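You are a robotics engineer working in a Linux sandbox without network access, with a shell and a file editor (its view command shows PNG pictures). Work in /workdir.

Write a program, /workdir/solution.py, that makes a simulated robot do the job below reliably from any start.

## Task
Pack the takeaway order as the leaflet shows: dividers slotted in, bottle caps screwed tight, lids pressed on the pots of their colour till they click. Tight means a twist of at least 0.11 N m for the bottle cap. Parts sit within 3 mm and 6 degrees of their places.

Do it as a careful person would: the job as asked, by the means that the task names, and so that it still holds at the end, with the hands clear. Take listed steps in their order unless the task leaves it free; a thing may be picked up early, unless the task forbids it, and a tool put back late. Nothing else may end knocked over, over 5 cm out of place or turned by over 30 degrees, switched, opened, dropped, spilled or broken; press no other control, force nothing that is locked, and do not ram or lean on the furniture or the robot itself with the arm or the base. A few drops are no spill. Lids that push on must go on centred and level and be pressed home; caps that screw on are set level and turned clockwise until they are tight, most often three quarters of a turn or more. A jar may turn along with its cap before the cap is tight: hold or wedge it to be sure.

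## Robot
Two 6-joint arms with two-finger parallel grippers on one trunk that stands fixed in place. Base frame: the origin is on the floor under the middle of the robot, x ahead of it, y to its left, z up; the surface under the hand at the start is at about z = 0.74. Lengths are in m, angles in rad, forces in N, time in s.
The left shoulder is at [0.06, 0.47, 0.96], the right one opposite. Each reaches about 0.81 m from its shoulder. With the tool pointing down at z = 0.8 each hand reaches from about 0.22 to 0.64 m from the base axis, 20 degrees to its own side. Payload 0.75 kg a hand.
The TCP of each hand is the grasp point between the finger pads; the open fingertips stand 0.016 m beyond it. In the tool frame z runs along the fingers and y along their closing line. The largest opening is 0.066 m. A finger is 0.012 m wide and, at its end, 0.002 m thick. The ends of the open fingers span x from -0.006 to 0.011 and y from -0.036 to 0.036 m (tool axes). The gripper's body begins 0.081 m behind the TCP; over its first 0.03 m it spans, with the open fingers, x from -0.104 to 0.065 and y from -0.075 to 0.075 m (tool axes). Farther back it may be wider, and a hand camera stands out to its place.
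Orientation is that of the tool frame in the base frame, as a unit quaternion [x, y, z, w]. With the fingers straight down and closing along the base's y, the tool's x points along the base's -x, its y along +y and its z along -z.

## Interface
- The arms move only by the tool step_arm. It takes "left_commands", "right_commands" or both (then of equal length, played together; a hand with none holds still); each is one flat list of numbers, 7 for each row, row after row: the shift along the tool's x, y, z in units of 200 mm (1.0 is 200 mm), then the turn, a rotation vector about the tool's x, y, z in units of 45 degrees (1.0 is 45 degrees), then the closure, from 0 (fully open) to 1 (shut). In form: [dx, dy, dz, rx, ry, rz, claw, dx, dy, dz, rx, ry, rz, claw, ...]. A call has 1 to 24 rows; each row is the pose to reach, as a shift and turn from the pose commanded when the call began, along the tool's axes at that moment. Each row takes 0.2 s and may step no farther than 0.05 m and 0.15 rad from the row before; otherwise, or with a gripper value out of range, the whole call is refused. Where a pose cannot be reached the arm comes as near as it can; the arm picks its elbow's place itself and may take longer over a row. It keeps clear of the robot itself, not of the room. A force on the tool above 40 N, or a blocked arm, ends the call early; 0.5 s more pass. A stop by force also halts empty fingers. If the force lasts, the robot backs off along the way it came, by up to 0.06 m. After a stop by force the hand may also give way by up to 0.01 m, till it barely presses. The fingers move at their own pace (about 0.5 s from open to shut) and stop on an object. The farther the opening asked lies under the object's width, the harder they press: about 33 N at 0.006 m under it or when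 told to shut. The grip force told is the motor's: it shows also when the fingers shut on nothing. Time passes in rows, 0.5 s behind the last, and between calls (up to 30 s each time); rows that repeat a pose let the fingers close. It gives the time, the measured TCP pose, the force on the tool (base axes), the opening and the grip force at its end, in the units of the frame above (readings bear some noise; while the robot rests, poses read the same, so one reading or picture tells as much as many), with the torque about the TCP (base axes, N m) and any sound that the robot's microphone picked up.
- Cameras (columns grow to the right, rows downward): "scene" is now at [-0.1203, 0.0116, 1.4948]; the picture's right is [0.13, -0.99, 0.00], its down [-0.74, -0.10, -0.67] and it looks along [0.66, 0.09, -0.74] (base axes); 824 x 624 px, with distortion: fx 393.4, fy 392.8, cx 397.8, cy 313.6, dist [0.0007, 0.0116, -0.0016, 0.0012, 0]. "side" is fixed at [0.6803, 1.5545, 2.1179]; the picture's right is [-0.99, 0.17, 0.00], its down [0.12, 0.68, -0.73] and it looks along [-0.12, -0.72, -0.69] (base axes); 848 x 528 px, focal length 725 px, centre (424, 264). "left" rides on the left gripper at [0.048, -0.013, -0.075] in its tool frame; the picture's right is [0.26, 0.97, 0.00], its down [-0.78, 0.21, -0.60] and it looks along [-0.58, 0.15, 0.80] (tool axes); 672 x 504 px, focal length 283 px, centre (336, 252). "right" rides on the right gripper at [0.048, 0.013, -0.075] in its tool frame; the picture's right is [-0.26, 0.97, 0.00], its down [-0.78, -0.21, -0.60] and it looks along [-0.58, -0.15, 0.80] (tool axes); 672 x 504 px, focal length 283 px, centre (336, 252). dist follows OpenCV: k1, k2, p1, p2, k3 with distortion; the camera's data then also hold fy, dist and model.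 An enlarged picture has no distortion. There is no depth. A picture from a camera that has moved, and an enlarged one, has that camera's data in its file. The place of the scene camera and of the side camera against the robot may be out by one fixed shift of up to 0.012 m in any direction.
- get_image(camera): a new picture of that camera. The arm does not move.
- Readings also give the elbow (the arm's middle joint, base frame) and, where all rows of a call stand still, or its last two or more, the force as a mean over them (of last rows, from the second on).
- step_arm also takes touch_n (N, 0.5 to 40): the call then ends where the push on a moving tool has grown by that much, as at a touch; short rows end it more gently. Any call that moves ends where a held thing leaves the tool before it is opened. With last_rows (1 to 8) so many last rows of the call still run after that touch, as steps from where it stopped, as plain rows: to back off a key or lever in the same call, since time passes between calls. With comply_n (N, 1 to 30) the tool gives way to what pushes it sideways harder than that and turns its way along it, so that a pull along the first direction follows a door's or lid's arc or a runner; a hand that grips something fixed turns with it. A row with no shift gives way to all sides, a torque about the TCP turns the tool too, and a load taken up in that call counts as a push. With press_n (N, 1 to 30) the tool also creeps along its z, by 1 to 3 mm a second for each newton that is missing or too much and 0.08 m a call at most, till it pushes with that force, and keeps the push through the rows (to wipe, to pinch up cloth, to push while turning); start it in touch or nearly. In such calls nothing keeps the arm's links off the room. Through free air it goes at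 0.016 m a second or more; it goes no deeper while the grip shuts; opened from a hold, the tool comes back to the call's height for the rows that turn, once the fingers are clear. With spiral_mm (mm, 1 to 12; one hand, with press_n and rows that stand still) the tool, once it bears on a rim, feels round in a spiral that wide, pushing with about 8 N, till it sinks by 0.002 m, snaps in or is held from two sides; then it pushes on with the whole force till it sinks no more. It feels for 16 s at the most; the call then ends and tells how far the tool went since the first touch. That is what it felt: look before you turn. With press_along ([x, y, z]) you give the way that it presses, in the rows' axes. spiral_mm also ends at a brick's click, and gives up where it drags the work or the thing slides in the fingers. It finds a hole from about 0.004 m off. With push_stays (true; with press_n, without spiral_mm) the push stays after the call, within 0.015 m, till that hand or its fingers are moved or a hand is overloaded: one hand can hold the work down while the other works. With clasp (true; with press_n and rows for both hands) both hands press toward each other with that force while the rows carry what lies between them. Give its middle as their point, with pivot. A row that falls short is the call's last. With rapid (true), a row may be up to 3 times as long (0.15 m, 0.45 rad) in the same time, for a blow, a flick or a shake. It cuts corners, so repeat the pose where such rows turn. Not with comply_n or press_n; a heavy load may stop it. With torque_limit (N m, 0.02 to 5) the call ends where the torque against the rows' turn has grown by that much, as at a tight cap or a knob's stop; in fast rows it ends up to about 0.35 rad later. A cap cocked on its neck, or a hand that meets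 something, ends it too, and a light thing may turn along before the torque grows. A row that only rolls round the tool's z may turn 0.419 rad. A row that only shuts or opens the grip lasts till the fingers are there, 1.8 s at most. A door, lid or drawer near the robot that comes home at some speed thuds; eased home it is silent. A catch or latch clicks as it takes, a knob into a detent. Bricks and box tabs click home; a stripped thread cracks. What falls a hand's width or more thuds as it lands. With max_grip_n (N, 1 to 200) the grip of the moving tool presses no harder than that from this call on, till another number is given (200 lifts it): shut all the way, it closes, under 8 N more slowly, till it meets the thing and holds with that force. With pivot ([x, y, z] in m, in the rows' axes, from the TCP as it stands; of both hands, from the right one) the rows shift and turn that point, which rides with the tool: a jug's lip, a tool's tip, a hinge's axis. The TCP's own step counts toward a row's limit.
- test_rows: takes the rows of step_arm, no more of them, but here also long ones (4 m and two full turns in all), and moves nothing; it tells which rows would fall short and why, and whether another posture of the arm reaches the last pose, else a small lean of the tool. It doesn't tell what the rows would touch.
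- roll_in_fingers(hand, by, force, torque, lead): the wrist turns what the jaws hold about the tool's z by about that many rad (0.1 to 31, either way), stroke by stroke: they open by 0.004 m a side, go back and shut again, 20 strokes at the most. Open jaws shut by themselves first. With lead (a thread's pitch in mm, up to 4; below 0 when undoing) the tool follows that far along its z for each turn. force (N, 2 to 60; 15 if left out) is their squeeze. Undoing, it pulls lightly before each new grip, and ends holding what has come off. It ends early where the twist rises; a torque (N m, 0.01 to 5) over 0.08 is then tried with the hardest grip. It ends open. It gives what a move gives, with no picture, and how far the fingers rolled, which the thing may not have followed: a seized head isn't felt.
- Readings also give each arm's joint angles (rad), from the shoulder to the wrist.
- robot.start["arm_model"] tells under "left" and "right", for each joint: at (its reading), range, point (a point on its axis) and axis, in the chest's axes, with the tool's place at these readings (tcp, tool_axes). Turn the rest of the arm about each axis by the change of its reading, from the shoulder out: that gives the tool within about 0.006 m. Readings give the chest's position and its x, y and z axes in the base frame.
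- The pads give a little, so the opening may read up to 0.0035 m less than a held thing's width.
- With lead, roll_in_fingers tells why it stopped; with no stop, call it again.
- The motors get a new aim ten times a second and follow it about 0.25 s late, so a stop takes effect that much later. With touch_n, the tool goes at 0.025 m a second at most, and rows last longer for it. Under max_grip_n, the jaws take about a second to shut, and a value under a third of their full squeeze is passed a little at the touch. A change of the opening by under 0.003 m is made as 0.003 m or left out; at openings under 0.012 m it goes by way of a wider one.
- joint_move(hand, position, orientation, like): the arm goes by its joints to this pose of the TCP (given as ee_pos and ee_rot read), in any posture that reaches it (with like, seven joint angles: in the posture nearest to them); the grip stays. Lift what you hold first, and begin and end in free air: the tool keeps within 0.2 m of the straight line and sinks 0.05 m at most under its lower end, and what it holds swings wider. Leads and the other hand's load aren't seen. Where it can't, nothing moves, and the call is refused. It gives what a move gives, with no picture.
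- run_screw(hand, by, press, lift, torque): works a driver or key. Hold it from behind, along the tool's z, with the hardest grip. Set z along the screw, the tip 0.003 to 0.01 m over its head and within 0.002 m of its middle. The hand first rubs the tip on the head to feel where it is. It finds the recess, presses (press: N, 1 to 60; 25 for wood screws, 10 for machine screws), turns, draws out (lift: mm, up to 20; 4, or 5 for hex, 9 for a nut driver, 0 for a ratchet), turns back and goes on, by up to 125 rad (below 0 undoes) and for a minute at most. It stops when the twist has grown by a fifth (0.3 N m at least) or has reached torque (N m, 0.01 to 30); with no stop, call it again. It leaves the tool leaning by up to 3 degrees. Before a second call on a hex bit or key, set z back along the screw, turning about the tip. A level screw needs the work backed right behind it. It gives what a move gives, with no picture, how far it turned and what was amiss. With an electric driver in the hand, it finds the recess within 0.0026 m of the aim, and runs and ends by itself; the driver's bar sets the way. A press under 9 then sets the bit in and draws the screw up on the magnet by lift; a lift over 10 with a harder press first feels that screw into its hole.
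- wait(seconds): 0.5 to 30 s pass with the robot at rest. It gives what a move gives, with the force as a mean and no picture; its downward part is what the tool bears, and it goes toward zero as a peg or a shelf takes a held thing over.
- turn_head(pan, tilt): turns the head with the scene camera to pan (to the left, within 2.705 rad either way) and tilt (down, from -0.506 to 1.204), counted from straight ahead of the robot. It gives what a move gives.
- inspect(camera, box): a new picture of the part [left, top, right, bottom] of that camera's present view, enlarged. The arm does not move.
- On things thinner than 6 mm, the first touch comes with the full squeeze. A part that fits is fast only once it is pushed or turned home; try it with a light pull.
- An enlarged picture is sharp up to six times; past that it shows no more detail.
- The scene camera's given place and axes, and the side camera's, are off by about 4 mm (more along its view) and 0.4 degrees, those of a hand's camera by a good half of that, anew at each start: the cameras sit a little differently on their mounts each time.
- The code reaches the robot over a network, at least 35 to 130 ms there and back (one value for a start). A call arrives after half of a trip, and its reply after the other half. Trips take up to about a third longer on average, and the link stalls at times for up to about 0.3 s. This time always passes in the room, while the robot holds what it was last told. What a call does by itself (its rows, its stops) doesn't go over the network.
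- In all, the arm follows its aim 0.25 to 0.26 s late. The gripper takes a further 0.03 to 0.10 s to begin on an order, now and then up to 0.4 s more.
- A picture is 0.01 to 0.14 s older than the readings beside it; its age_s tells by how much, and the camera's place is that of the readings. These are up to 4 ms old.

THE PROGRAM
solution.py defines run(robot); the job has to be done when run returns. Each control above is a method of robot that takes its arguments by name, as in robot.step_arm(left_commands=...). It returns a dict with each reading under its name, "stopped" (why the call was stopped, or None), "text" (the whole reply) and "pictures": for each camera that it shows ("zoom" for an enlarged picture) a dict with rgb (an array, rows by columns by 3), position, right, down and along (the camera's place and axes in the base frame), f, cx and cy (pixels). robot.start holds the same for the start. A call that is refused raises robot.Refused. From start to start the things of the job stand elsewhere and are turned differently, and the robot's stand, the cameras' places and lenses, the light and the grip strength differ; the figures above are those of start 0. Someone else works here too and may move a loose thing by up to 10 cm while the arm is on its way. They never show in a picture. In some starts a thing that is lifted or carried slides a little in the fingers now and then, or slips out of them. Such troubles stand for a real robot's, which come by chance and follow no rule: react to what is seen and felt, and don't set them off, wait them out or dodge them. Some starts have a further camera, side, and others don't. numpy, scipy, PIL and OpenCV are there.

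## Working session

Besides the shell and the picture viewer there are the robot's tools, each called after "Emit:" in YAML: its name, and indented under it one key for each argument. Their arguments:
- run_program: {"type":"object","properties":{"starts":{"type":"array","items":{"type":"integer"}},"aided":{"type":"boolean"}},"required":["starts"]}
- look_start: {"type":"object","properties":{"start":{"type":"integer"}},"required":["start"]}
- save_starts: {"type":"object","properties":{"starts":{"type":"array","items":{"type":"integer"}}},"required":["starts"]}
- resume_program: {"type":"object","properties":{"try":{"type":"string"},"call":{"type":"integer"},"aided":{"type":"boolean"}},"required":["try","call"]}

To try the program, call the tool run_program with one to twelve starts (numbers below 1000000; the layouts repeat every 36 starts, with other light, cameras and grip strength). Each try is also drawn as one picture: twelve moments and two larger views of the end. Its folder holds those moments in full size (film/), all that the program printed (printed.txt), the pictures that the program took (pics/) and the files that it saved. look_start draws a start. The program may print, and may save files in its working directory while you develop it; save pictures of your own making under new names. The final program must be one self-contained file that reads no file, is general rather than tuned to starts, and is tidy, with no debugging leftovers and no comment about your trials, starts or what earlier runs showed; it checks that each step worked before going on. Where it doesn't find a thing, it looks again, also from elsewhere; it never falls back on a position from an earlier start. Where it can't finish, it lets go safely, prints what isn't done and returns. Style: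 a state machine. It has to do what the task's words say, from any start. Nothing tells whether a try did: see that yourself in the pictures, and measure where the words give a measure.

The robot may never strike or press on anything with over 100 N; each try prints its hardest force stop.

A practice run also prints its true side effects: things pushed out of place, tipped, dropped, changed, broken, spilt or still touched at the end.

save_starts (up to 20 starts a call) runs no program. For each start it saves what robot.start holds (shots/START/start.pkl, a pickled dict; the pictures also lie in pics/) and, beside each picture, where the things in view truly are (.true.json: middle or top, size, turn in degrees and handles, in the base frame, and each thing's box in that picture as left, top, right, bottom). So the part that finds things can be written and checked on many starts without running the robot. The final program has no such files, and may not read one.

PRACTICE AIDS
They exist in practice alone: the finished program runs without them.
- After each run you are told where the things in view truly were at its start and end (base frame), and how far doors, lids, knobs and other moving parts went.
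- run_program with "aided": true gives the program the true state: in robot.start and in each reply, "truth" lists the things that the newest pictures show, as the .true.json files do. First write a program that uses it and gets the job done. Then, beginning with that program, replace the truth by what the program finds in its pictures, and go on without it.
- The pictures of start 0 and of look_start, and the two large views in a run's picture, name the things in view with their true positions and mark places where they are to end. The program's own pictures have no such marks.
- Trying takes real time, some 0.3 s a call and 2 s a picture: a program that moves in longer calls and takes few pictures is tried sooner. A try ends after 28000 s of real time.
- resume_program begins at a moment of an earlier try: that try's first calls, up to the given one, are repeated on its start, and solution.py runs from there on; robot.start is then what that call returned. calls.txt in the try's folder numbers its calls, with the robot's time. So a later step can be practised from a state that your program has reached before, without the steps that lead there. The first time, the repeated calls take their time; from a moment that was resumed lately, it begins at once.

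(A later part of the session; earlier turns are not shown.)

```bash
cd /workdir; cat src/40_kinematics.py src/50_belief.py src/55_arm.py
```

```text
# -------------------------------------------------------------------------------------------------- kinematics

SIDES = {'left': 1, 'right': -1}
UPPER_ARM = np.array([0.06, 0.0, 0.3])
FOREARM = 0.3
HAND = 0.2
REACH = 0.592           # of the wrist's centre from the shoulder
OPENING = 66 * MM
JOINT_LOW = np.array([-3.0, -1.75, 0.56, -2.9, 0.25, -2.9])
JOINT_HIGH = np.array([3.0, 1.17, 2.9, 2.9, 2.1, 2.9])
WRIST_TO_TOOL = np.array([[0, 0, 1], [0, 1, 0], [-1, 0, 0.0]])
CAMERA_MOUNTS = {'left': [0.0479, -0.0126, -0.0755, -0.5432, -0.4187, 1.2648],
                 'right': [0.0479, 0.0128, -0.0757, -0.4477, -0.5833, 1.7590]}

# One finger, from its tip's inner face outwards, and the rest of the hand, in the tool's frame.
FINGERTIP = np.array([[-1.4, 0, 16], [8.6, 0, 16], [8.6, 1.6, 16], [-1.4, 1.6, 16], [-22.1, 5.6, -42],
                      [15.6, 5.3, -42], [20.1, 27.4, -42], [-23.5, 27.4, -42]]) * MM
KNUCKLE = np.concatenate([FINGERTIP[4:], box((-28, 31), (6.5, 29), (-52, -59)), box((-24, 24), (7, 30), (-82, -83))])
PALM = (box((-30, 28), (-76, 76), (-81, -104)), box((-42, 42), (-20, 20), (-92, -106)),
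        box((-26, 26), (-26, 26), (-104, -215)), box((-116, -58), (-23, 23), (-84, -142)),
        box((-60, -20), (-14, 14), (-108, -142)))
FINGER_SHAPES = {s: Shape(Body(FINGERTIP * [1, s, 1]), 'dark', ((FINGERTIP * [1, s, 1], ((-30, 20, DARK),)),))
                 for s in (1, -1)}
FINGER_BODIES = {s: Body(FINGERTIP * [1, s, 1], KNUCKLE * [1, s, 1]) for s in (1, -1)}
LENS_HOUSING = box((-11, 11), (-11, 11), (-25, -3))
FOREARM_BODY = Body(box((-30, 200), (-22, 22), (-22, 22)), box((200, 320), (-34, 34), (-30, 30)))
PLATFORM = Body(box((-300, 177), (-625, 625), (740, 835)),
                *[rings([(70, 830), (70, 990)], 12) + [0.06, 0.47 * s, 0] for s in (1, -1)])
UPPER_ARM_BODY = Body(box((-25, 25), (-30, 30), (-30, 300)), box((-25, 90), (-40, 40), (240, 330)))


def shoulder(side):
    return np.array([0.06, 0.47 * side, 0.96])


def link_poses(side, q):
    """Poses of upper arm, forearm and tool, and the joints' axes and points on them, from the shoulder."""
    R1 = turn(2, -side * q[0]) @ turn(1, q[1])
    R2 = R1 @ turn(1, q[2] - np.pi / 2)
    R3 = R2 @ turn(0, -side * q[3])
    R5 = R3 @ turn(1, q[4]) @ turn(0, -side * q[5])
    p0, elbow = np.zeros(3), R1 @ UPPER_ARM
    wrist = elbow + FOREARM * R2[:, 0]
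    axes = np.array([[0, 0, -side], R1[:, 1], R1[:, 1], -side * R2[:, 0], R3[:, 1], -side * R5[:, 0]])
    tool = pose(R5 @ WRIST_TO_TOOL, wrist + HAND * R5[:, 0])
    return pose(R1, p0), pose(R3, elbow), tool, axes, np.array([p0, p0, elbow, wrist, wrist, wrist])


def forward(side, q):
    return link_poses(side, q)[2]


def inverse(side, tools):
    """Joint angles, elbow up and wrist bent down, for a tool pose or a stack of them."""
    w = tools[..., :3, 3] - HAND * tools[..., :3, 2]
    upper, kink = norm(UPPER_ARM), np.arctan2(UPPER_ARM[0], UPPER_ARM[2])
    bend = np.arccos(np.clip(((w ** 2).sum(-1) - upper ** 2 - FOREARM ** 2) / (2 * upper * FOREARM), -1, 1))
    heading = np.arctan2(w[..., 1], w[..., 0])
    q1 = (np.arctan2(np.hypot(w[..., 0], w[..., 1]), w[..., 2]) - kink
          - np.arctan2(FOREARM * np.sin(bend), upper + FOREARM * np.cos(bend)))
    forearm = turn(2, heading) @ turn(1, q1 + bend + kink - np.pi / 2)
    M = np.swapaxes(forearm, -1, -2) @ tools[..., :3, :3] @ WRIST_TO_TOOL.T
    return np.stack([-side * heading, q1, bend + kink, -side * np.arctan2(M[..., 1, 0], -M[..., 2, 0]),
                     np.arccos(np.clip(M[..., 0, 0], -1, 1)), -side * np.arctan2(M[..., 0, 1], M[..., 0, 2])], -1)


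def pointing(heading, lean):
    """A tool that points down, leaning towards the heading, and closes along a level line."""
    return turn(2, heading) @ turn(1, -np.asarray(lean)) @ np.diag([-1.0, 1.0, -1.0])


def heading_of(tool):
    return np.arctan2(-tool[..., 0, 1], tool[..., 1, 1])


# ------------------------------------------------------------------------------------------------------ belief

def sigmas(across, up, tilt, yaw):
    """Standard deviations of a twist, from millimetres and degrees."""
    return np.array([across * MM, across * MM, up * MM, tilt * DEG, tilt * DEG, yaw * DEG])


class Filter:
    """Error-state Kalman filter over blocks of six values."""

    def __init__(self):
        self.cov = np.zeros((0, 0))
        self.blocks = []

    def add(self, block, sigma):
        block.span = slice(len(self.cov), len(self.cov) + 6)
        self.blocks.append(block)
        self.cov = np.pad(self.cov, (0, 6))
        self.loosen(block, sigma)

    def loosen(self, block, sigma, keep=1.0):
        """Adds uncertainty to a block, of which only the share `keep` is remembered."""
        self.cov[block.span] *= keep
        self.cov[:, block.span] *= keep
        self.cov[block.span, block.span] += np.diag(np.square(sigma))

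    def update(self, A, weight, pull):
        cross = self.cov @ A.T
        gain = cross @ inv(np.eye(6) + weight @ A @ cross)
        self.cov -= gain @ weight @ cross.T
        self.cov = (self.cov + self.cov.T) / 2
        change = gain @ pull
        for block in self.blocks:
            block.nudge(change[block.span])


class JointError:
    """By how much an arm's joints truly stand beyond their readings."""

    def __init__(self, belief, sigma):
        self.value = np.zeros(6)
        belief.add(self, sigma)

    def nudge(self, change):
        self.value = self.value + change


class Frame:
    """An uncertain pose, in the base frame or in that of a parent that carries it."""

    def __init__(self, belief, local, sigma, parent=None):
        self.belief, self.local, self.parent = belief, local, parent
        belief.add(self, sigma)

    def nudge(self, change):
        self.local = self.local @ from_twist(change)

    @property
    def pose(self):
        return self.local if self.parent is None else self.parent.pose @ self.local

    @property
    def position(self):
        return self.pose[:3, 3]

    def sensitivity(self):
        """How the filter's values move this frame, as twists in the base frame."""
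        J = np.zeros((6, len(self.belief.cov))) if self.parent is None else self.parent.sensitivity()
        J[:, self.span] = adjoint(self.pose)
        return J

    def sensitivity_from(self, other):
        """How they move it against another frame, as twists in its own frame."""
        return adjoint(inv(self.pose)) @ (self.sensitivity() - (0 if other is None else other.sensitivity()))

    def doubt(self, other):
        A = self.sensitivity_from(other)
        return A @ self.belief.cov @ A.T

    def attach(self, parent):
        """Hands the frame over to another parent without moving it."""
        A, cov = self.sensitivity_from(parent), self.belief.cov
        cov[self.span] = A @ cov
        cov[:, self.span] = cov @ A.T
        self.local, self.parent = (self.pose if parent is None else inv(parent.pose) @ self.pose), parent

    def reset(self, parent, local, sigma):
        self.parent, self.local = parent, local
        self.belief.loosen(self, sigma, 0.0)

    def loosen(self, sigma):
        self.belief.loosen(self, sigma)

    @property
    def carried_by(self):
        return self.parent.carried_by if isinstance(self.parent, Frame) else self.parent


class Thing(Frame):
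    def __init__(self, belief, kind):
        super().__init__(belief, np.eye(4), sigmas(1, 1, 1, 1))
        self.kind, self.shape = kind, SHAPES[kind]
        self.found = False          # whether its pose on its parent can be trusted
        self.slot = None            # its place in the carrier, once it is there
        self.origin = None          # its parent and its pose on that before it was last picked up
        self.steady = False         # whether it has been seen since the hand that holds it last moved
        self.fit = None             # how it showed in the latest picture that should have shown it

    @property
    def known(self):
        return self.found and (not isinstance(self.parent, Thing) or self.parent.known)

    @property
    def fast(self):
        """Whether it is a cap or a lid that has become one with the thing below."""
        return self.slot is not None and self.slot.fast

    @property
    def root(self):
        return self.parent.root if isinstance(self.parent, Thing) else self

    def rides_on(self, other):
        return self.parent is other or isinstance(self.parent, Thing) and self.parent.rides_on(other)


class Camera(Frame):
    def __init__(self, belief, name, local, sigma, parent=None):
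        super().__init__(belief, local, sigma, parent)
        self.name = name
        self.lens = self.grey = None


# --------------------------------------------------------------------------------------------------------- arm

JOINT_BIAS = np.array([0.7, 0.35, 0.5, 2.3, 2.0, 2.5]) * DEG
JOINT_DRIFT = np.array([0.07, 0.1, 0.12, 0.18, 0.18, 0.15]) * DEG
FRICTION = np.array([2.3, 14.0, 5.5, 3.4, 3.3, 2.5]) * 1e-3     # by how much each joint trails its command, rad
MOST_TRIM = np.array([4, 10, 12, 10, 12, 10]) * 1e-3            # that short moves may add to the commands, rad
STIFFNESS = np.array([200, 300, 250, 50, 50, 15.0])             # N m per rad


class Trouble(Exception):
    """A step didn't work out."""


def blend(a, b, t):
    """The pose at share t of the way from a to b, with the wrist's centre going straight."""
    R = a[:3, :3] @ Rotation.from_rotvec(t * to_twist(inv(a) @ b)[3:]).as_matrix()
    wrist = (1 - t) * carry(a, [0, 0, -HAND]) + t * carry(b, [0, 0, -HAND])
    return pose(R, wrist + HAND * R[:, 2])


def length_in_rows(a, b, stride, swing):
    x = to_twist(inv(a) @ b)
    return max(norm(x[:3]) / stride, norm(x[3:]) / swing)


def resample(path, stride, swing, ease=False):
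    """Evenly timed poses along a path, without its first one."""
    run = np.r_[0, np.cumsum([length_in_rows(a, b, stride, swing) + 1e-6 for a, b in zip(path, path[1:])])]
    if ease:
        t = np.linspace(0, 1, int(np.ceil(1.5 * run[-1])) + 2)[1:]
        marks = run[-1] * t * t * (3 - 2 * t)
    else:
        marks = np.concatenate([np.linspace(a, b, int(np.ceil(b - a)) + 1)[1:] for a, b in zip(run, run[1:])])
    legs = np.clip(np.searchsorted(run, marks - 1e-9) - 1, 0, len(path) - 2)
    return [blend(path[k], path[k + 1], (m - run[k]) / (run[k + 1] - run[k])) for k, m in zip(legs, marks)]


class Arm:
    """One arm: where it truly is, and moves that make up for the friction in its joints."""

    def __init__(self, world, name):
        self.world, self.name, self.side = world, name, SIDES[name]
        self.base = Frame(world.belief, pose(p=shoulder(self.side)), sigmas(6, 2, 0.12, 0.05))
        self.bias = JointError(world.belief, JOINT_BIAS)
        self.drift = JointError(world.belief, JOINT_DRIFT)
        mount = from_twist(np.array(CAMERA_MOUNTS[name]))
        self.camera = Camera(world.belief, name, mount, sigmas(3, 4, 0.3, 0.3), self)
        self.palm = Body(*PALM, carry(mount, LENS_HOUSING))
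        self.reading = None
        self.lag = np.zeros(6)          # command minus reading
        self.trim = np.zeros(6)         # what short moves have added to the command since the last long one
        self.claw = 0.0
        self.held = None

    def read(self, reply):
        q = np.delete(reply[self.name + '_joint angles'], 2)
        _, _, tool, axes, points = link_poses(self.side, q)
        J = np.cross(axes, tool[:3, 3] - points).T
        missing = reply[self.name + '_ee_pos'] - shoulder(self.side) - tool[:3, 3]
        q = q + J.T @ np.linalg.solve(J @ J.T + 0.01 * np.eye(3), missing)
        if self.reading is not None:
            way = norm((q - self.reading) * [1, 1, 1, 0.6, 0.6, 0.4])
            keep = np.exp(-way / 1.2) if way > 2e-3 else 1.0
            self.drift.value = self.drift.value * keep
            self.world.belief.loosen(self.drift, JOINT_DRIFT * np.sqrt(1 - keep ** 2), keep)
        if self.held:
            self.held.steady = False
        self.reading = q
        self.opening = reply[self.name + '_grip_width']
        self.force = np.array(reply[self.name + '_contact_force'])
        self.torque = np.array(reply[self.name + '_ft_torque'])

    @property
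    def error(self):
        return self.bias.value + self.drift.value

    @property
    def pose(self):
        return self.pose_at(self.reading)

    @property
    def grips(self):
        """Whether the fingers still stand as far apart as the held thing is wide."""
        return self.opening > max(0.6 * self.held.shape.size[1] - 4 * MM, 0.5 * MM)

    def pose_at(self, reading):
        return self.base.pose @ forward(self.side, reading + self.error)

    def sensitivity(self):
        _, _, _, axes, points = link_poses(self.side, self.reading + self.error)
        J = self.base.sensitivity()
        J[:, self.bias.span] = J[:, self.drift.span] = adjoint(self.base.pose) @ np.c_[np.cross(points, axes), axes].T
        return J

    def finger(self, s):
        return self.pose @ shift(y=s * self.opening / 2)

    def bodies(self):
        upper, forearm, tool = self.base.pose @ link_poses(self.side, self.reading + self.error)[:3]
        return [(FINGER_BODIES[1], self.finger(1)), (FINGER_BODIES[-1], self.finger(-1)), (self.palm, tool),
                (FOREARM_BODY, forearm), (UPPER_ARM_BODY, upper)]

    def joints_for(self, tools):
        return inverse(self.side, inv(self.base.pose) @ tools) - self.error

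    def reaches(self, tools, margin=0.0):
        q = self.joints_for(tools)
        return np.all((q >= JOINT_LOW + margin) & (q <= JOINT_HIGH - margin), -1)

    def send(self, commands, **options):
        """Plays commanded poses, given as they would read, in one call."""
        start = inv(forward(self.side, self.reading + self.lag))
        rows = [np.r_[to_twist(start @ c) / np.repeat([0.2, np.pi / 4], 3), self.claw] for c in commands]
        reply = self.world.robot.step_arm(**{self.name + '_commands': np.ravel(rows).tolist()}, **options)
        self.world.read(reply)
        return reply

    def follow(self, joints, **options):
        """Takes the joints through these readings. Each is led by as much as it trails in its direction.

        A stretched arm goes slowly, since its friction reads as a large force.
        """
        last, lag, commands = self.reading, self.lag, [forward(self.side, self.reading + self.lag)]
        marks = []
        for q in joints:
            way = np.sign(q - last) * (np.abs(q - last) > 6e-4)
            lag, last = np.where(way == 0, lag, way * FRICTION), np.where(way == 0, last, q)
            stride = np.interp(q[2], [0.62, 0.8], [0.015, 0.046])
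            steps = resample([commands[-1], forward(self.side, last + lag)], stride, 0.14)
            commands += steps
            marks += [way] * len(steps)
        for k in range(0, len(marks), 24):
            before, part = self.reading, commands[k + 1:k + 25]
            reply = self.send(part, **options)
            self.note_lag(part[-1], self.reading - before, marks[k:k + 24], reply['stopped'])
            if reply['stopped']:
                break
        return reply

    def note_lag(self, command, moved, ways, stopped):
        """A joint that has just turned trails by its friction. What else it lacks after a long move is sag.

        After a short one it may as well be chance or an obstacle, so only a little of it is made up for.
        """
        way = np.zeros(6)
        for step in ways:
            way = np.where(step == 0, way, step)
        lag, trust = wrap(inverse(self.side, command) - self.reading), np.abs(moved).max() / 0.15
        sag = np.clip(trust, 0.4, 1) * (way != 0) * (lag - way * FRICTION)
        if stopped:
            self.lag, self.trim = np.zeros(6), np.zeros(6)
        elif trust >= 1:
            self.lag, self.trim = lag - sag, np.zeros(6)
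        else:
            trim = np.clip(self.trim + sag, -MOST_TRIM, MOST_TRIM)
            self.lag, self.trim = lag - (trim - self.trim), trim

    def wrist_fix(self, frame, goal):
        """Joint readings at which the wrist alone has put a frame in the tool straight above a goal, and turned like it."""
        M = self.pose @ frame
        axes, points = link_poses(self.side, self.reading + self.error)[3:]
        rates = np.c_[np.cross(axes, M[:3, 3] - self.base.position - points)[:, :2], axes[:, 2]]
        miss = np.r_[(goal - M)[:2, 3], wrap(yaw_of(goal) - yaw_of(M))]
        return self.reading + np.r_[0, 0, 0, np.linalg.solve(rates[3:].T, miss)]

    def slacken(self, lag):
        """Takes the command back to so far from the readings, so that the arm stops pushing."""
        self.send(resample([forward(self.side, self.reading + x) for x in (self.lag, lag)], 0.008, 0.14))
        self.lag = lag

    def relax(self):
        self.lag, self.trim = self.lag + self.trim, np.zeros(6)
        self.slacken(np.zeros(6))

    def set_opening(self, opening):
        self.claw = float(np.clip(1 - opening / OPENING, 0, 1))

    def grip(self, opening, **options):
        self.set_opening(opening)
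        return self.send([forward(self.side, self.reading + self.lag)], **options)


class Push:
    """A frame in an arm's tool that bears straight down on something, at whatever height it rests."""

    def __init__(self, arm, frame):
        self.arm, self.frame = arm, frame
        self.force = 0.0
        self.friction = FRICTION * np.sign(self.give(arm.reading).round(5))
        self.trim = np.zeros(6)

    def give(self, q):
        """By how much the joints yield to each newton."""
        _, _, tool, axes, points = link_poses(self.arm.side, q)
        return -np.cross(axes, (tool @ self.frame)[:3, 3] - points)[:, 2] / STIFFNESS

    def joints(self, goals):
        height = (self.arm.pose @ self.frame)[2, 3]
        return self.arm.joints_for(shift(z=height - goals[0][2, 3]) @ goals @ inv(self.frame))

    def step(self, goals, force, **options):
        """Takes the frame from over the first goal through the others, and makes up for how far it was pushed aside."""
        arm, joints = self.arm, self.joints(goals)
        commands = [forward(arm.side, arm.reading + arm.lag)]
        for last, q in zip(joints, joints[1:]):
            self.friction = np.where(np.abs(q - last) > 1e-3, np.sign(q - last) * FRICTION, self.friction)
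            commands.append(forward(arm.side, q + self.friction + force * self.give(q) + self.trim))
        reply = arm.send(resample(commands, 0.008, 0.14), **options)
        if reply['stopped']:
            self.force, arm.lag, self.trim = 0.0, np.zeros(6), np.zeros(6)
            self.friction = FRICTION * np.sign(self.give(arm.reading).round(5))
        else:
            self.force, arm.lag = force, wrap(inverse(arm.side, commands[-1]) - arm.reading)
            self.trim += 0.6 * (self.joints(goals[-1:])[0] - arm.reading) * [1, 1, 1, 1, 1, 0]
        return reply

    def build(self, goal, force):
        while self.force < force:
            if self.step(np.array([goal, goal]), min(self.force + 7, force))['stopped']:
                raise Trouble('the hand has met something hard')
```

```bash
cd /workdir; cat src/60_world.py src/70_planning.py
```

```text
# ------------------------------------------------------------------------------------------------------- world

INVENTORY = (['carrier', 'leaflet', 'rack', 'long divider'] + 2 * ['short divider'] + 3 * ['bottle']
             + [c + part for part in (' pot', ' lid') for c in SAUCES] + 2 * ['toast'] + 3 * ['cap'])
ON_TABLE = sigmas(7, 0.4, 0.3, 6)
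FLAT = np.array([1, 1, 0, 0, 0, 1])                 # the ways in which a standing thing can move
SLIDE = np.array([5, 0.3, 4, 10, 90, 10]) * MM      # of a thing in the fingers
SHOVE = sigmas(3, 1.5, 1.5, 2)                      # of one that has been touched
SHARP = 1.6 * MM                                    # per pixel, up to which a picture can tell such a jump
RACK_SLOTS = [shift(0, y, 7 * MM) for y in (0.04, 0.0, -0.04)]
YAWS = {'leaflet': (-24, 25, 4), 'rack': (-180, 180, 9)}        # at which these are looked for, in degrees
TABLE_LOW, TABLE_HIGH = np.array([0.17, -0.62]), np.array([0.86, 0.85])


def given_pose(picture):
    u, _, v = np.linalg.svd(np.stack([picture['right'], picture['down'], picture['along']], 1))
    return pose(u @ v, picture['position'])


def on_the_table(M):
    return upright([*M[:2, 3], TABLE], yaw_of(M))


class World:
    """What is known of the robot and the things, and the looking that keeps it up to date."""

    def __init__(self, robot):
        self.robot = robot
        self.rng = np.random.default_rng(0)
        self.belief = Filter()
        self.arms = [Arm(self, name) for name in SIDES]
        pictures = robot.start['pictures']
        self.scene = Camera(self.belief, 'scene', given_pose(pictures['scene']), sigmas(8, 10, 0.5, 0.5))
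        self.cameras = [self.scene] + [arm.camera for arm in self.arms]
        for camera in self.cameras:
            camera.lens = View(pictures[camera.name], np.ones(3))
            camera.lens.rgb = None
            camera.grey = np.full(3, 128.0)
        self.things = [Thing(self.belief, kind) for kind in INVENTORY]
        self.carrier, self.leaflet, self.rack = self.things[:3]
        self.leaflet.local = spin(-np.pi / 2)
        for divider, slot in zip(self.things[3:6], RACK_SLOTS):
            divider.reset(self.rack, slot, sigmas(1, 0.4, 1, 0.5))
            divider.found = True
        self.table = np.array([[0.29, -0.25], [0.29, 0.25]])
        self.sounds = ''
        self.read(robot.start)

    def read(self, reply):
        self.sounds += reply.get('heard', '')
        for arm in self.arms:
            arm.read(reply)

    def photograph(self, camera, around=None):
        """A new picture, enlarged to the part that shows some points if they are given."""
        if around is None:
            reply = self.robot.get_image(camera=camera.name)
        else:
            lens = camera.lens
            pixels = lens.project(carry(inv(camera.pose), around))
            low, high = np.clip(pixels.min(0), 0, lens.size), np.clip(pixels.max(0), 0, lens.size)
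            size = lens.size * np.clip(((high - low + 12) / lens.size).max(), 1 / 5, 0.98)
            low = np.clip((low + high - size) / 2, 0, lens.size - size)
            reply = self.robot.inspect(camera=camera.name, box=[int(round(v)) for v in (*low, *(low + size))])
        self.sounds += reply.get('heard', '')
        return reply['pictures'][camera.name if around is None else 'zoom']

    def bodies(self, camera):
        """Everything that may stand in the way of a view: body, pose and the thing that it is, if any."""
        robot = [(PLATFORM, np.eye(4))] + [(body, M) for arm in self.arms for body, M in arm.bodies()
                                           if body is not arm.palm or camera is not arm.camera]
        return [(*part, None) for part in robot] + [(t.shape.body, t.pose, t) for t in self.things if t.known]

    def obstacles(self, *but):
        """What the hands have to keep clear of. A thing that is missing may well be where it was last seen."""
        standing = [t for t in self.things if not t.carried_by and not any(t is b or t.rides_on(b) for b in but)]
        return [(PLATFORM, np.eye(4))] + [(t.shape.body, t.pose) for t in standing]

    def on_table(self, points):
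        """Whether points lie over that part of the table which is spanned by the things that have stood on it."""
        feet = [carry(t.pose, t.shape.body.corners)[:, :2] for t in self.things if t.known and t.parent is None]
        feet = np.concatenate(feet + [self.table])
        hull = ConvexHull(feet)
        self.table = feet[hull.vertices]
        return np.all(points[..., :2] @ hull.equations[:, :2].T + hull.equations[:, 2] < 0, -1)

    def member(self, camera, thing, company, bodies):
        """A thing as one of a company that moves with its first, and the bodies that may hide it or blend with it."""
        C, M, shape = camera.pose, thing.pose, thing.shape
        ray = carry(M, shape.body.middle) - C[:3, 3]
        wide = np.arcsin(min(1, (shape.body.radius + 0.03) / norm(ray)))
        screens = []
        for body, B, other in bodies:
            towards = carry(B, body.middle) - C[:3, 3]
            apart = np.arccos(np.clip(ray @ towards / norm(ray) / norm(towards), -1, 1))
            near = norm(towards) < body.radius or apart < wide + np.arcsin(body.radius / norm(towards))
            if near and other is not thing:
                blends = np.array([other is not None and other.shape.colour in ALIKE.get(c, ()) for c in range(ANY + 1)])
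                screens.append((body, inv(B) @ C, blends, inv(B) @ M if other in company else None))
        return shape, inv(company[0].pose) @ M, screens

    def group(self, camera, company):
        bodies = self.bodies(camera)
        return [self.member(camera, thing, company, bodies) for thing in company]

    def riders(self, thing):
        return [other for other in self.things if other.rides_on(thing)]

    def closures(self, thing):
        return [other for other in self.things if other.parent is thing and other.fast]

    def top(self, thing):
        """The height of a thing with what rides on it."""
        return max(carry(inv(thing.pose) @ t.pose, t.shape.body.high)[2] for t in [thing, *self.riders(thing)])

    def missing(self):
        return [thing for thing in self.things if not thing.known]

    def fit(self, view, camera, thing, riders=(), jump=np.zeros(6)):
        group = self.group(camera, [thing, *riders])
        return fit_group(view, group, inv(camera.pose) @ thing.pose, thing.doubt(camera) + np.diag(jump ** 2), self.rng)

    def table_grey(self, camera, picture):
        view, C = View(picture, np.full(3, 128.0)), camera.pose
        pixels = np.stack(np.meshgrid(*[np.arange(8, n - 8, 12) for n in view.size]), -1).reshape(-1, 2)
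        rays = np.c_[(pixels - view.centre) / view.f, np.ones(len(pixels))] @ C[:3, :3].T
        spots = C[:2, 3] + rays[:, :2] * (TABLE - C[2, 3]) / np.minimum(rays[:, 2:], -1e-3)
        free = ~view.covered([(body, inv(C) @ B) for body, B, *_ in self.bodies(camera)], 6)[pixels[:, 1], pixels[:, 0]]
        colours = view.rgb[pixels[:, 1], pixels[:, 0]]
        tint = np.abs(colours / (colours.mean(1, keepdims=True) + 1) - camera.grey / camera.grey.mean()).max(1)
        bare = free & (tint < 0.14) & np.all((spots > [0.27, -0.4]) & (spots < [0.8, 0.62]), 1)
        if bare.sum() > 40:
            camera.grey = np.median(colours[bare], 0)
        return camera.grey

    def absorb(self, A, fit, floor):
        self.belief.update(A, *fit.damped(floor))

    def measure(self, view, camera, thing, focus):
        """Fits a thing near where it is expected, or else farther off, the more so if it is in focus. Only a good fit counts.

        A view from afar, or of a plate's edge, can't tell a jump; nor is one believed of a held thing that has just been seen.
        """
        closures, held = self.closures(thing), isinstance(thing.parent, Arm)
        eye = carry(inv(thing.pose), camera.position)
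        blur = (0.15 + 400 / view.f) * norm(eye)
        floor = thing.shape.vagueness * sigmas(0.15 + 0.8 * blur, 0.3 + 0.8 * blur, 0.25, 0.1)
        edge_on = thing.shape.size[1] < 5 * MM and abs(eye[1]) < 0.02 + 0.2 * norm(eye)
        telling = norm(eye) < SHARP * view.f and not edge_on and not (held and thing.steady)
        fit = self.fit(view, camera, thing, closures, SLIDE * (held and telling))
        if fit is None:
            return
        fit.felt, doubt, jump = held, thing.doubt(camera), np.zeros(6)
        if held and telling and fit.evidence(floor, doubt + np.diag(SLIDE ** 2)) > fit.evidence(floor, doubt) + 2:
            jump = SLIDE
        step = SLIDE if held else SHOVE * (1 if thing.parent else FLAT)
        for scale, below, lead in ((1, 0.65 * (not held), 0.2), (3.5, 0.9 * focus, 0.12)):
            if telling and fit.expected >= 35 and fit.share < below:
                wide = self.fit(view, camera, thing, closures, scale * step)
                if wide and wide.beats(fit, lead):
                    fit, jump = wide, scale * step
        if fit.good:
            thing.loosen(jump)
            thing.steady |= telling and fit.share > 0.7
            self.absorb(thing.sensitivity_from(camera), fit, floor)
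        for member in (thing, *closures):
            member.fit = fit

    def gone(self, thing, enough=30):
        """Whether the latest picture lacks most edges of a thing and of what rides on it, or has them far off."""
        fits = [t.fit for t in [thing, *self.riders(thing)] if t.fit and not t.fast]
        expected = sum(fit.expected for fit in fits)
        far_off = thing.fit is not None and thing.fit.share > 0.8 and thing.fit.surprise > 30
        return expected >= enough and (far_off or sum(fit.matched for fit in fits) < 0.35 * expected)

    def lose(self, thing):
        """Gives a thing up as missing from wherever it was."""
        if thing.slot:
            thing.slot.empty()
        thing.attach(None)
        thing.local, thing.found = on_the_table(thing.local), False

    def measure_fingers(self, view, arm):
        for s, shape in FINGER_SHAPES.items():
            M = inv(arm.camera.local) @ shift(y=s * arm.opening / 2)
            A = np.zeros((6, len(self.belief.cov)))
            A[:, arm.camera.span] = -adjoint(inv(M))
            fit = fit_group(view, [(shape, np.eye(4), [])], M, A @ self.belief.cov @ A.T, self.rng)
            if fit and fit.good:
                self.absorb(A, fit, sigmas(0.15, 0.2, 0.15, 0.15))

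    def lock(self, view, arm, things):
        """Roughly finds a hand camera's pose from all standing things at once, so that no single one misleads it."""
        camera, anchor = arm.camera, things[0]
        group, M = self.group(camera, things), inv(camera.pose) @ anchor.pose
        fit = fit_group(view, group, M, anchor.doubt(camera), self.rng)
        if fit and fit.share < 0.55:
            kept = self.belief.cov.copy()
            self.belief.loosen(arm.drift, 2 * JOINT_DRIFT)
            wide = fit_group(view, group, M, anchor.doubt(camera), self.rng)
            if wide.share > fit.share + 0.15:
                fit = wide
            else:
                self.belief.cov = kept
        if fit and fit.share > 0.4:
            self.absorb(anchor.sensitivity_from(camera), fit, sigmas(1.5, 1.5, 0.4, 0.4))
        return fit is None or fit.share > 0.4 or Edges(view, group, M).spread(anchor.doubt(camera)) < 2.5

    def look(self, camera, around=None, focus=None):
        """Takes a picture, brings every thing in it up to date and searches it for those that are missing."""
        picture = self.photograph(camera, around)
        view = View(picture, self.table_grey(camera, picture))
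        arm = camera.parent
        if arm and around is None and not arm.held:
            self.measure_fingers(view, arm)
        for thing in self.things:
            thing.fit = None
        known = [t for t in self.things if t.known and t is not self.leaflet]
        standing = [t for t in known if not t.carried_by]
        if arm and standing and not self.lock(view, arm, standing):
            return view
        for thing in known:
            if not thing.fast:
                self.measure(view, camera, thing, thing is focus)
        for thing in known:
            near = norm(thing.position - camera.position) < SHARP * view.f
            if thing.parent is None and (self.gone(thing) if thing is focus else near and self.gone(thing, 70)):
                self.lose(thing)
        for thing in self.things:
            if not thing.found:
                self.search(view, camera, thing)
        return view

    def search(self, view, camera, thing):
        """Tries its last place and the likeliest few others on the table for a missing thing and what rides on it."""
        to_camera, riders = inv(camera.pose), self.riders(thing)
        members = [(t.shape, inv(thing.pose) @ t.pose) for t in [thing, *riders]]
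        scale = view.f / norm(carry(to_camera, [0.45, camera.position[1], TABLE]))
        covered = view.covered([(body, to_camera @ B) for body, B, _ in self.bodies(camera)], 2)
        colours = Colours(view, members, scale, covered)
        tried = [on_the_table(thing.pose)]
        for M in self.proposals(view, to_camera, thing, colours):
            if all(norm((M - other)[:3, 3]) > 0.02 or abs(wrap(yaw_of(M) - yaw_of(other))) > 0.3 for other in tried):
                tried.append(M)
            if len(tried) > 10:
                break
        thing.found, best = True, None
        for M in tried:
            thing.reset(None, M, ON_TABLE)
            fit = self.fit(view, camera, thing, riders)
            if (fit and fit.good and fit.matched >= 20 and (best is None or fit.merit > best[0])
                    and colours.merit(to_camera @ M @ from_twist(fit.twist), 2 * (fit.share - 0.6))):
                best = fit.merit, M @ from_twist(fit.twist)
            if best and best[0] > 0.75 and not riders:
                break
        thing.found = best is not None
        thing.reset(None, on_the_table(best[1]) if best else tried[0], ON_TABLE)
        if best:
            thing.fit = self.fit(view, camera, thing, riders)
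            if thing.fit and thing is not self.leaflet:
                thing.loosen(sigmas(50, 0, 0, 0))
                self.absorb(thing.sensitivity_from(camera), thing.fit, sigmas(0.8, 0.8, 0.4, 0.3))

    def proposals(self, view, to_camera, thing, colours):
        """Poses on the table at which the picture has a thing's colour, the likeliest first."""
        shape = thing.shape
        step = np.clip(shape.body.radius / 8, 5 * MM, 10 * MM)
        x, y = np.meshgrid(*[np.arange(a, b, step) for a, b in zip(TABLE_LOW, TABLE_HIGH)])
        spots = np.c_[x.ravel(), y.ravel(), np.full(x.size, TABLE)]
        facing = yaw_of(thing.pose)
        seen = carry(to_camera, spots + turn(2, facing) @ shape.probes.mean(0))
        size = int(np.clip(view.f * shape.size[:2].min() / 2 / np.median(norm(seen, axis=1)), 3, 99))
        spots = spots[view.look_up(cv2.blur(np.float32(colours.right), (size, size)), seen) > 0.2]
        for other in self.things:
            if other.known:
                spots = spots[other.shape.body.distance(carry(inv(other.pose), spots + [0, 0, 2 * MM])) > 0.01]
        yaws = facing + np.arange(*YAWS.get(thing.kind, (1,) if shape.round else (-90, 90, 9))) * DEG
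        poses = upright(spots[:, None], yaws).reshape(-1, 4, 4)
        merit = np.concatenate([colours.merit(to_camera @ part, 0.6) for part in np.array_split(poses, 1 + len(poses) // 4000)])
        order = np.argsort(-merit)[:1500]
        return poses[order[merit[order] > 0]]


# ---------------------------------------------------------------------------------------------------- planning

PAD = np.array([3.6, 0, 14]) * MM       # middle of the fingertips' pads, in the tool's frame
FINGER_POINTS = np.concatenate([skin(FINGERTIP, 5 * MM), skin(KNUCKLE, 12 * MM)])
PALM_POINTS = np.concatenate([skin(part, 18 * MM) for part in PALM])
HEADINGS = np.arange(48) * np.pi / 24
FLIPS = np.array([0, np.pi])
CRUISE = TABLE + 0.13                   # above the tallest loose thing


@dataclass(eq=False)
class Grip:
    """How a kind of thing is held. Lengths are in millimetres."""
    width: float
    height: float               # of the fingertips above its foot
    force: float
    spare: float                # by how much the fingers are wider as they come
    slack: float                # and as they leave
    rise: float                 # from where they hold it to where they are clear of it, in metres
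    play: np.ndarray = None     # standard deviations of its pose in its place
    gates: tuple = ()           # heights over its place at which it enters something, with tolerances along x and y
    offsets: tuple = (0,)       # places along its length
    leans: tuple = (0, 8, -8, 15, -15, 22, -22, 29, -29, 36, -36, 43, 50, 57)     # degrees, along its length
    tilts: tuple = (0,)         # degrees, across it

    def __post_init__(self):
        lean, tilt, offset = (v.ravel() for v in np.meshgrid(self.leans, self.tilts, self.offsets))
        R = turn(0, tilt * DEG) @ pointing(0 * lean, lean * DEG)
        height = self.height + 2 * np.cos(lean * DEG) + 5 * np.abs(np.sin(lean * DEG))
        pads = np.c_[offset, np.clip(0.1 * tilt, -3, 3), height] * MM
        self.grasps = pose(R, pads - R @ PAD)       # the tool in the thing's frame
        self.awkward = (lean / 22) ** 2 + (tilt / 10) ** 2 + (offset / 30) ** 2

    def opening_for(self, thing):
        """The fingers come less wide for what stands in the carrier."""
        return self.width + (self.slack if thing.slot and not thing.slot.below else self.spare)

    def only(self, grasp):
        grip = replace(self)
        grip.grasps, grip.awkward = grasp[None], np.zeros(1)
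        return grip


GRIPS = {
    'long divider': Grip(3, 22, 30, 18, 9, 0.04, sigmas(0.5, 1, 1, 0.3), ((31, 0.8, 3), (15, 3, 0.8)),
                         (0, 16, -16, 48, -48, 62, -62)),
    'short divider': Grip(3, 22, 30, 11, 9, 0.04, sigmas(0.5, 1, 2, 2), ((38, 0.8, 2), (19, 3, 0.8)),
                          (16, -16, 22, -22, 30, -30, 40, -40, 50, -50)),
    'toast': Grip(29, 52, 5, 24, 12, 0.05, sigmas(2.5, 0.7, 1.5, 1.5), ((38, 3, 1.5),), (0, 12, -12, 24, -24)),
    'bottle': Grip(54, 62, 25, 12, 9, 0.07, sigmas(2, 0.5, 0.7, 1), ((38, 2, 2),)),
    'cap': Grip(36, 3, 20, 18, 10, 0.035, sigmas(0.4, 2, 2, 1), ((8, 0.8, 0.8),)),
    **{c + ' pot': Grip(51, 39, 12, 14, 7, 0.035, sigmas(2, 0.5, 0.7, 1), ((38, 3, 3),)) for c in SAUCES},
    **{c + ' lid': Grip(58.5, 2, 12, 7.5, 5, 0.03, sigmas(0.4, 2.5, 2, 1), ((7, 0.8, 0.8),)) for c in SAUCES},
}
BY_CAP = replace(GRIPS['bottle'], width=36, height=112, force=60, spare=18, slack=12, rise=0.035)
BY_LID = replace(GRIPS['red pot'], width=58.5, height=47, spare=7.5, slack=5, rise=0.03)
TIPPING = replace(GRIPS['toast'], spare=37, leans=(0, 12, -12, 24, -24), offsets=(0, 16, -16),
                  tilts=(*range(-54, -11, 6), *range(12, 55, 6)))
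TWIST = Grip(36, 4.5, 60, 18, 14, 0.035)
THUMB = Grip(0, 10, 10, 0, 0, 0.035)


def finger_points(opening):
    half = FINGER_POINTS + [0, opening / 2, 0]
    return np.concatenate([half, half * [1, -1, 1]])


def palm_points(arm):
    return np.concatenate([PALM_POINTS, carry(arm.camera.local, skin(LENS_HOUSING, 11 * MM))])


def clearance(poses, points, obstacles, far=0.03):
    """The least distance between some points, at each of their poses, and the obstacles; at most `far`."""
    least = np.full(len(poses), far)
    middle = (points.min(0) + points.max(0)) / 2
    centres, radius = carry(poses, middle), norm(points - middle, axis=1).max()
    for body, M in obstacles:
        near = body.distance(carry(inv(M), centres), radius + far) < radius + far
        if near.any():
            distances = body.distance(carry(inv(M) @ poses[near], points), far)
            least[near] = np.minimum(least[near], distances.min(1))
    return least


def reach_cost(arm, tools, rise):
    """How awkward it is for an arm to hold the tool at each pose and to lift it from there; infinite if it can't."""
    q = arm.joints_for(tools)
    fine = arm.reaches(tools, 0.07) & arm.reaches(shift(z=rise) @ tools, 0.03)
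    return np.where(fine, (np.maximum(1.0 - q[..., 2], 0) / 0.25) ** 2 + (q[..., 5] / 2.2) ** 2, np.inf)


def stance_cost(arm, tools, opening, obstacles, target, rise):
    """Like reach_cost, with what a narrow space around the hand adds. The fingers may come near the target."""
    cost = reach_cost(arm, tools, rise)
    fine = np.isfinite(cost)
    if fine.any():
        poses, palm, fingers = tools[fine], palm_points(arm), finger_points(opening)
        upper = np.concatenate([palm, fingers[fingers[:, 2] < -0.03]])
        room = np.min([clearance(poses, fingers, obstacles, 0.012),
                       clearance(poses, palm, obstacles + [target], 0.016) - 4 * MM,
                       carry(poses, upper)[..., 2].min(1) - TABLE - 4 * MM], 0)
        cost[fine] += np.where(room > 1 * MM, (np.maximum(9 * MM - room, 0) / (2.5 * MM)) ** 2, np.inf)
    return cost


def stances(arm, thing, grip, M, opening, obstacles, rise):
    """The cost of each grasp of a thing that stands at M, for each way in which it may be turned."""
    tools = M @ spin(turns_of(thing))[None] @ grip.grasps[:, None]
    cost = stance_cost(arm, tools.reshape(-1, 4, 4), opening * MM, obstacles, (thing.shape.body, M), rise)
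    return cost.reshape(len(grip.grasps), -1)


def turns_of(thing):
    return HEADINGS if thing.shape.round else FLIPS


def sweep(arm, a, b, count):
    """Poses from a to b, swung round the shoulder, that tip nothing which is upright at both ends."""
    centre, ends = arm.base.position, []
    for tool in (a, b):
        x, y, z = carry(tool, [0, 0, -HAND]) - centre
        bearing = np.arctan2(y, x)
        ends.append([bearing, np.hypot(x, y), z, bearing + wrap(heading_of(tool) - bearing)])
    t = np.linspace(0, 1, count)[:, None]
    bearing, radius, z, heading = ((1 - t) * ends[0] + t * ends[1]).T
    first, last = (turn(2, -end[3]) @ tool[:3, :3] for end, tool in zip(ends, (a, b)))
    R = turn(2, heading) @ first @ Rotation.from_rotvec(t * Rotation.from_matrix(first.T @ last).as_rotvec()).as_matrix()
    wrist = centre + np.c_[radius * np.cos(bearing), radius * np.sin(bearing), z]
    return pose(R, wrist + HAND * R[..., 2])


def within_reach(arm, tools):
    """The poses, each drawn level towards the shoulder as far as the arm's length asks, and bent no more than the wrist can."""
    wrists = carry(tools, [0, 0, -HAND]) - arm.base.position
    share = np.sqrt(np.maximum(REACH ** 2 - wrists[:, 2] ** 2, 0)) / norm(wrists[:, :2], axis=1)
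    tools = pose(p=wrists * [1, 1, 0] * np.minimum(share - 1, 0)[:, None]) @ tools
    joints, most = arm.joints_for(tools), JOINT_HIGH[4] - 0.01
    for k in np.flatnonzero((joints[:, 4] > most) & (joints[:, 4] < most + 0.3)):
        tools[k] = arm.pose_at(np.r_[joints[k, :4], most, joints[k, 5]])
    return tools


def find_path(arm, goal, load, obstacles):
    """A way across everything, from above the tool to above a goal. None if there is none."""
    start = arm.pose
    points = np.concatenate([finger_points(arm.opening)[::2], palm_points(arm), load])
    count = 3 + int(max(norm((goal - start)[:3, 3]) / 0.015, np.abs(arm.joints_for(goal) - arm.reading).max() / 0.06))
    across = sweep(arm, start, goal, count)
    inwards = arm.base.position - across[:, :3, 3]
    inwards = inwards * [1, 1, 0] / norm(inwards[:, :2], axis=1)[:, None]
    along = np.linspace(0, 1, count)
    hump = np.clip(4 * np.minimum(along, 1 - along), 0, 1)
    away = np.min([norm((across - end)[:, :2, 3], axis=1) for end in (start, goal)], 0) > 0.07
    for margin, retreat in itertools.product((0.025, 0.015, 0.008, 0.004), (0.0, 0.04, 0.09, 0.16)):
        base = pose(p=retreat * hump[:, None] * inwards) @ across
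        heights, floor = base[:, 2, 3], np.where(away, CRUISE, TABLE + margin)
        heights = heights + np.maximum(floor - carry(base, points)[..., 2].min(1), 0)
        for _ in range(30):
            path = within_reach(arm, shift(z=arch(heights) - base[:, 2, 3]) @ base)
            low = (clearance(path, points, obstacles) < margin) | (arm.joints_for(path)[:, 4] < JOINT_LOW[4] + 0.03)
            if not low.any():
                break
            heights = np.where(low, path[:, 2, 3] + 0.01, heights)
        if not low.any() and arm.reaches(path).all():
            return path
    return None


def arch(heights):
    """The lowest curve above the heights that never sags, held level for a little longer round each peak."""
    padded = np.pad(heights, 1, 'edge')
    heights = np.max([padded[:-2], padded[1:-1], padded[2:]], 0)
    i, j, k = np.meshgrid(*[np.arange(len(heights))] * 3, indexing='ij', sparse=True)
    chords = heights[i] + (heights[j] - heights[i]) * (k - i) / np.maximum(j - i, 1)
    return np.where((i <= k) & (k <= j), chords, -np.inf).max((0, 1))
```

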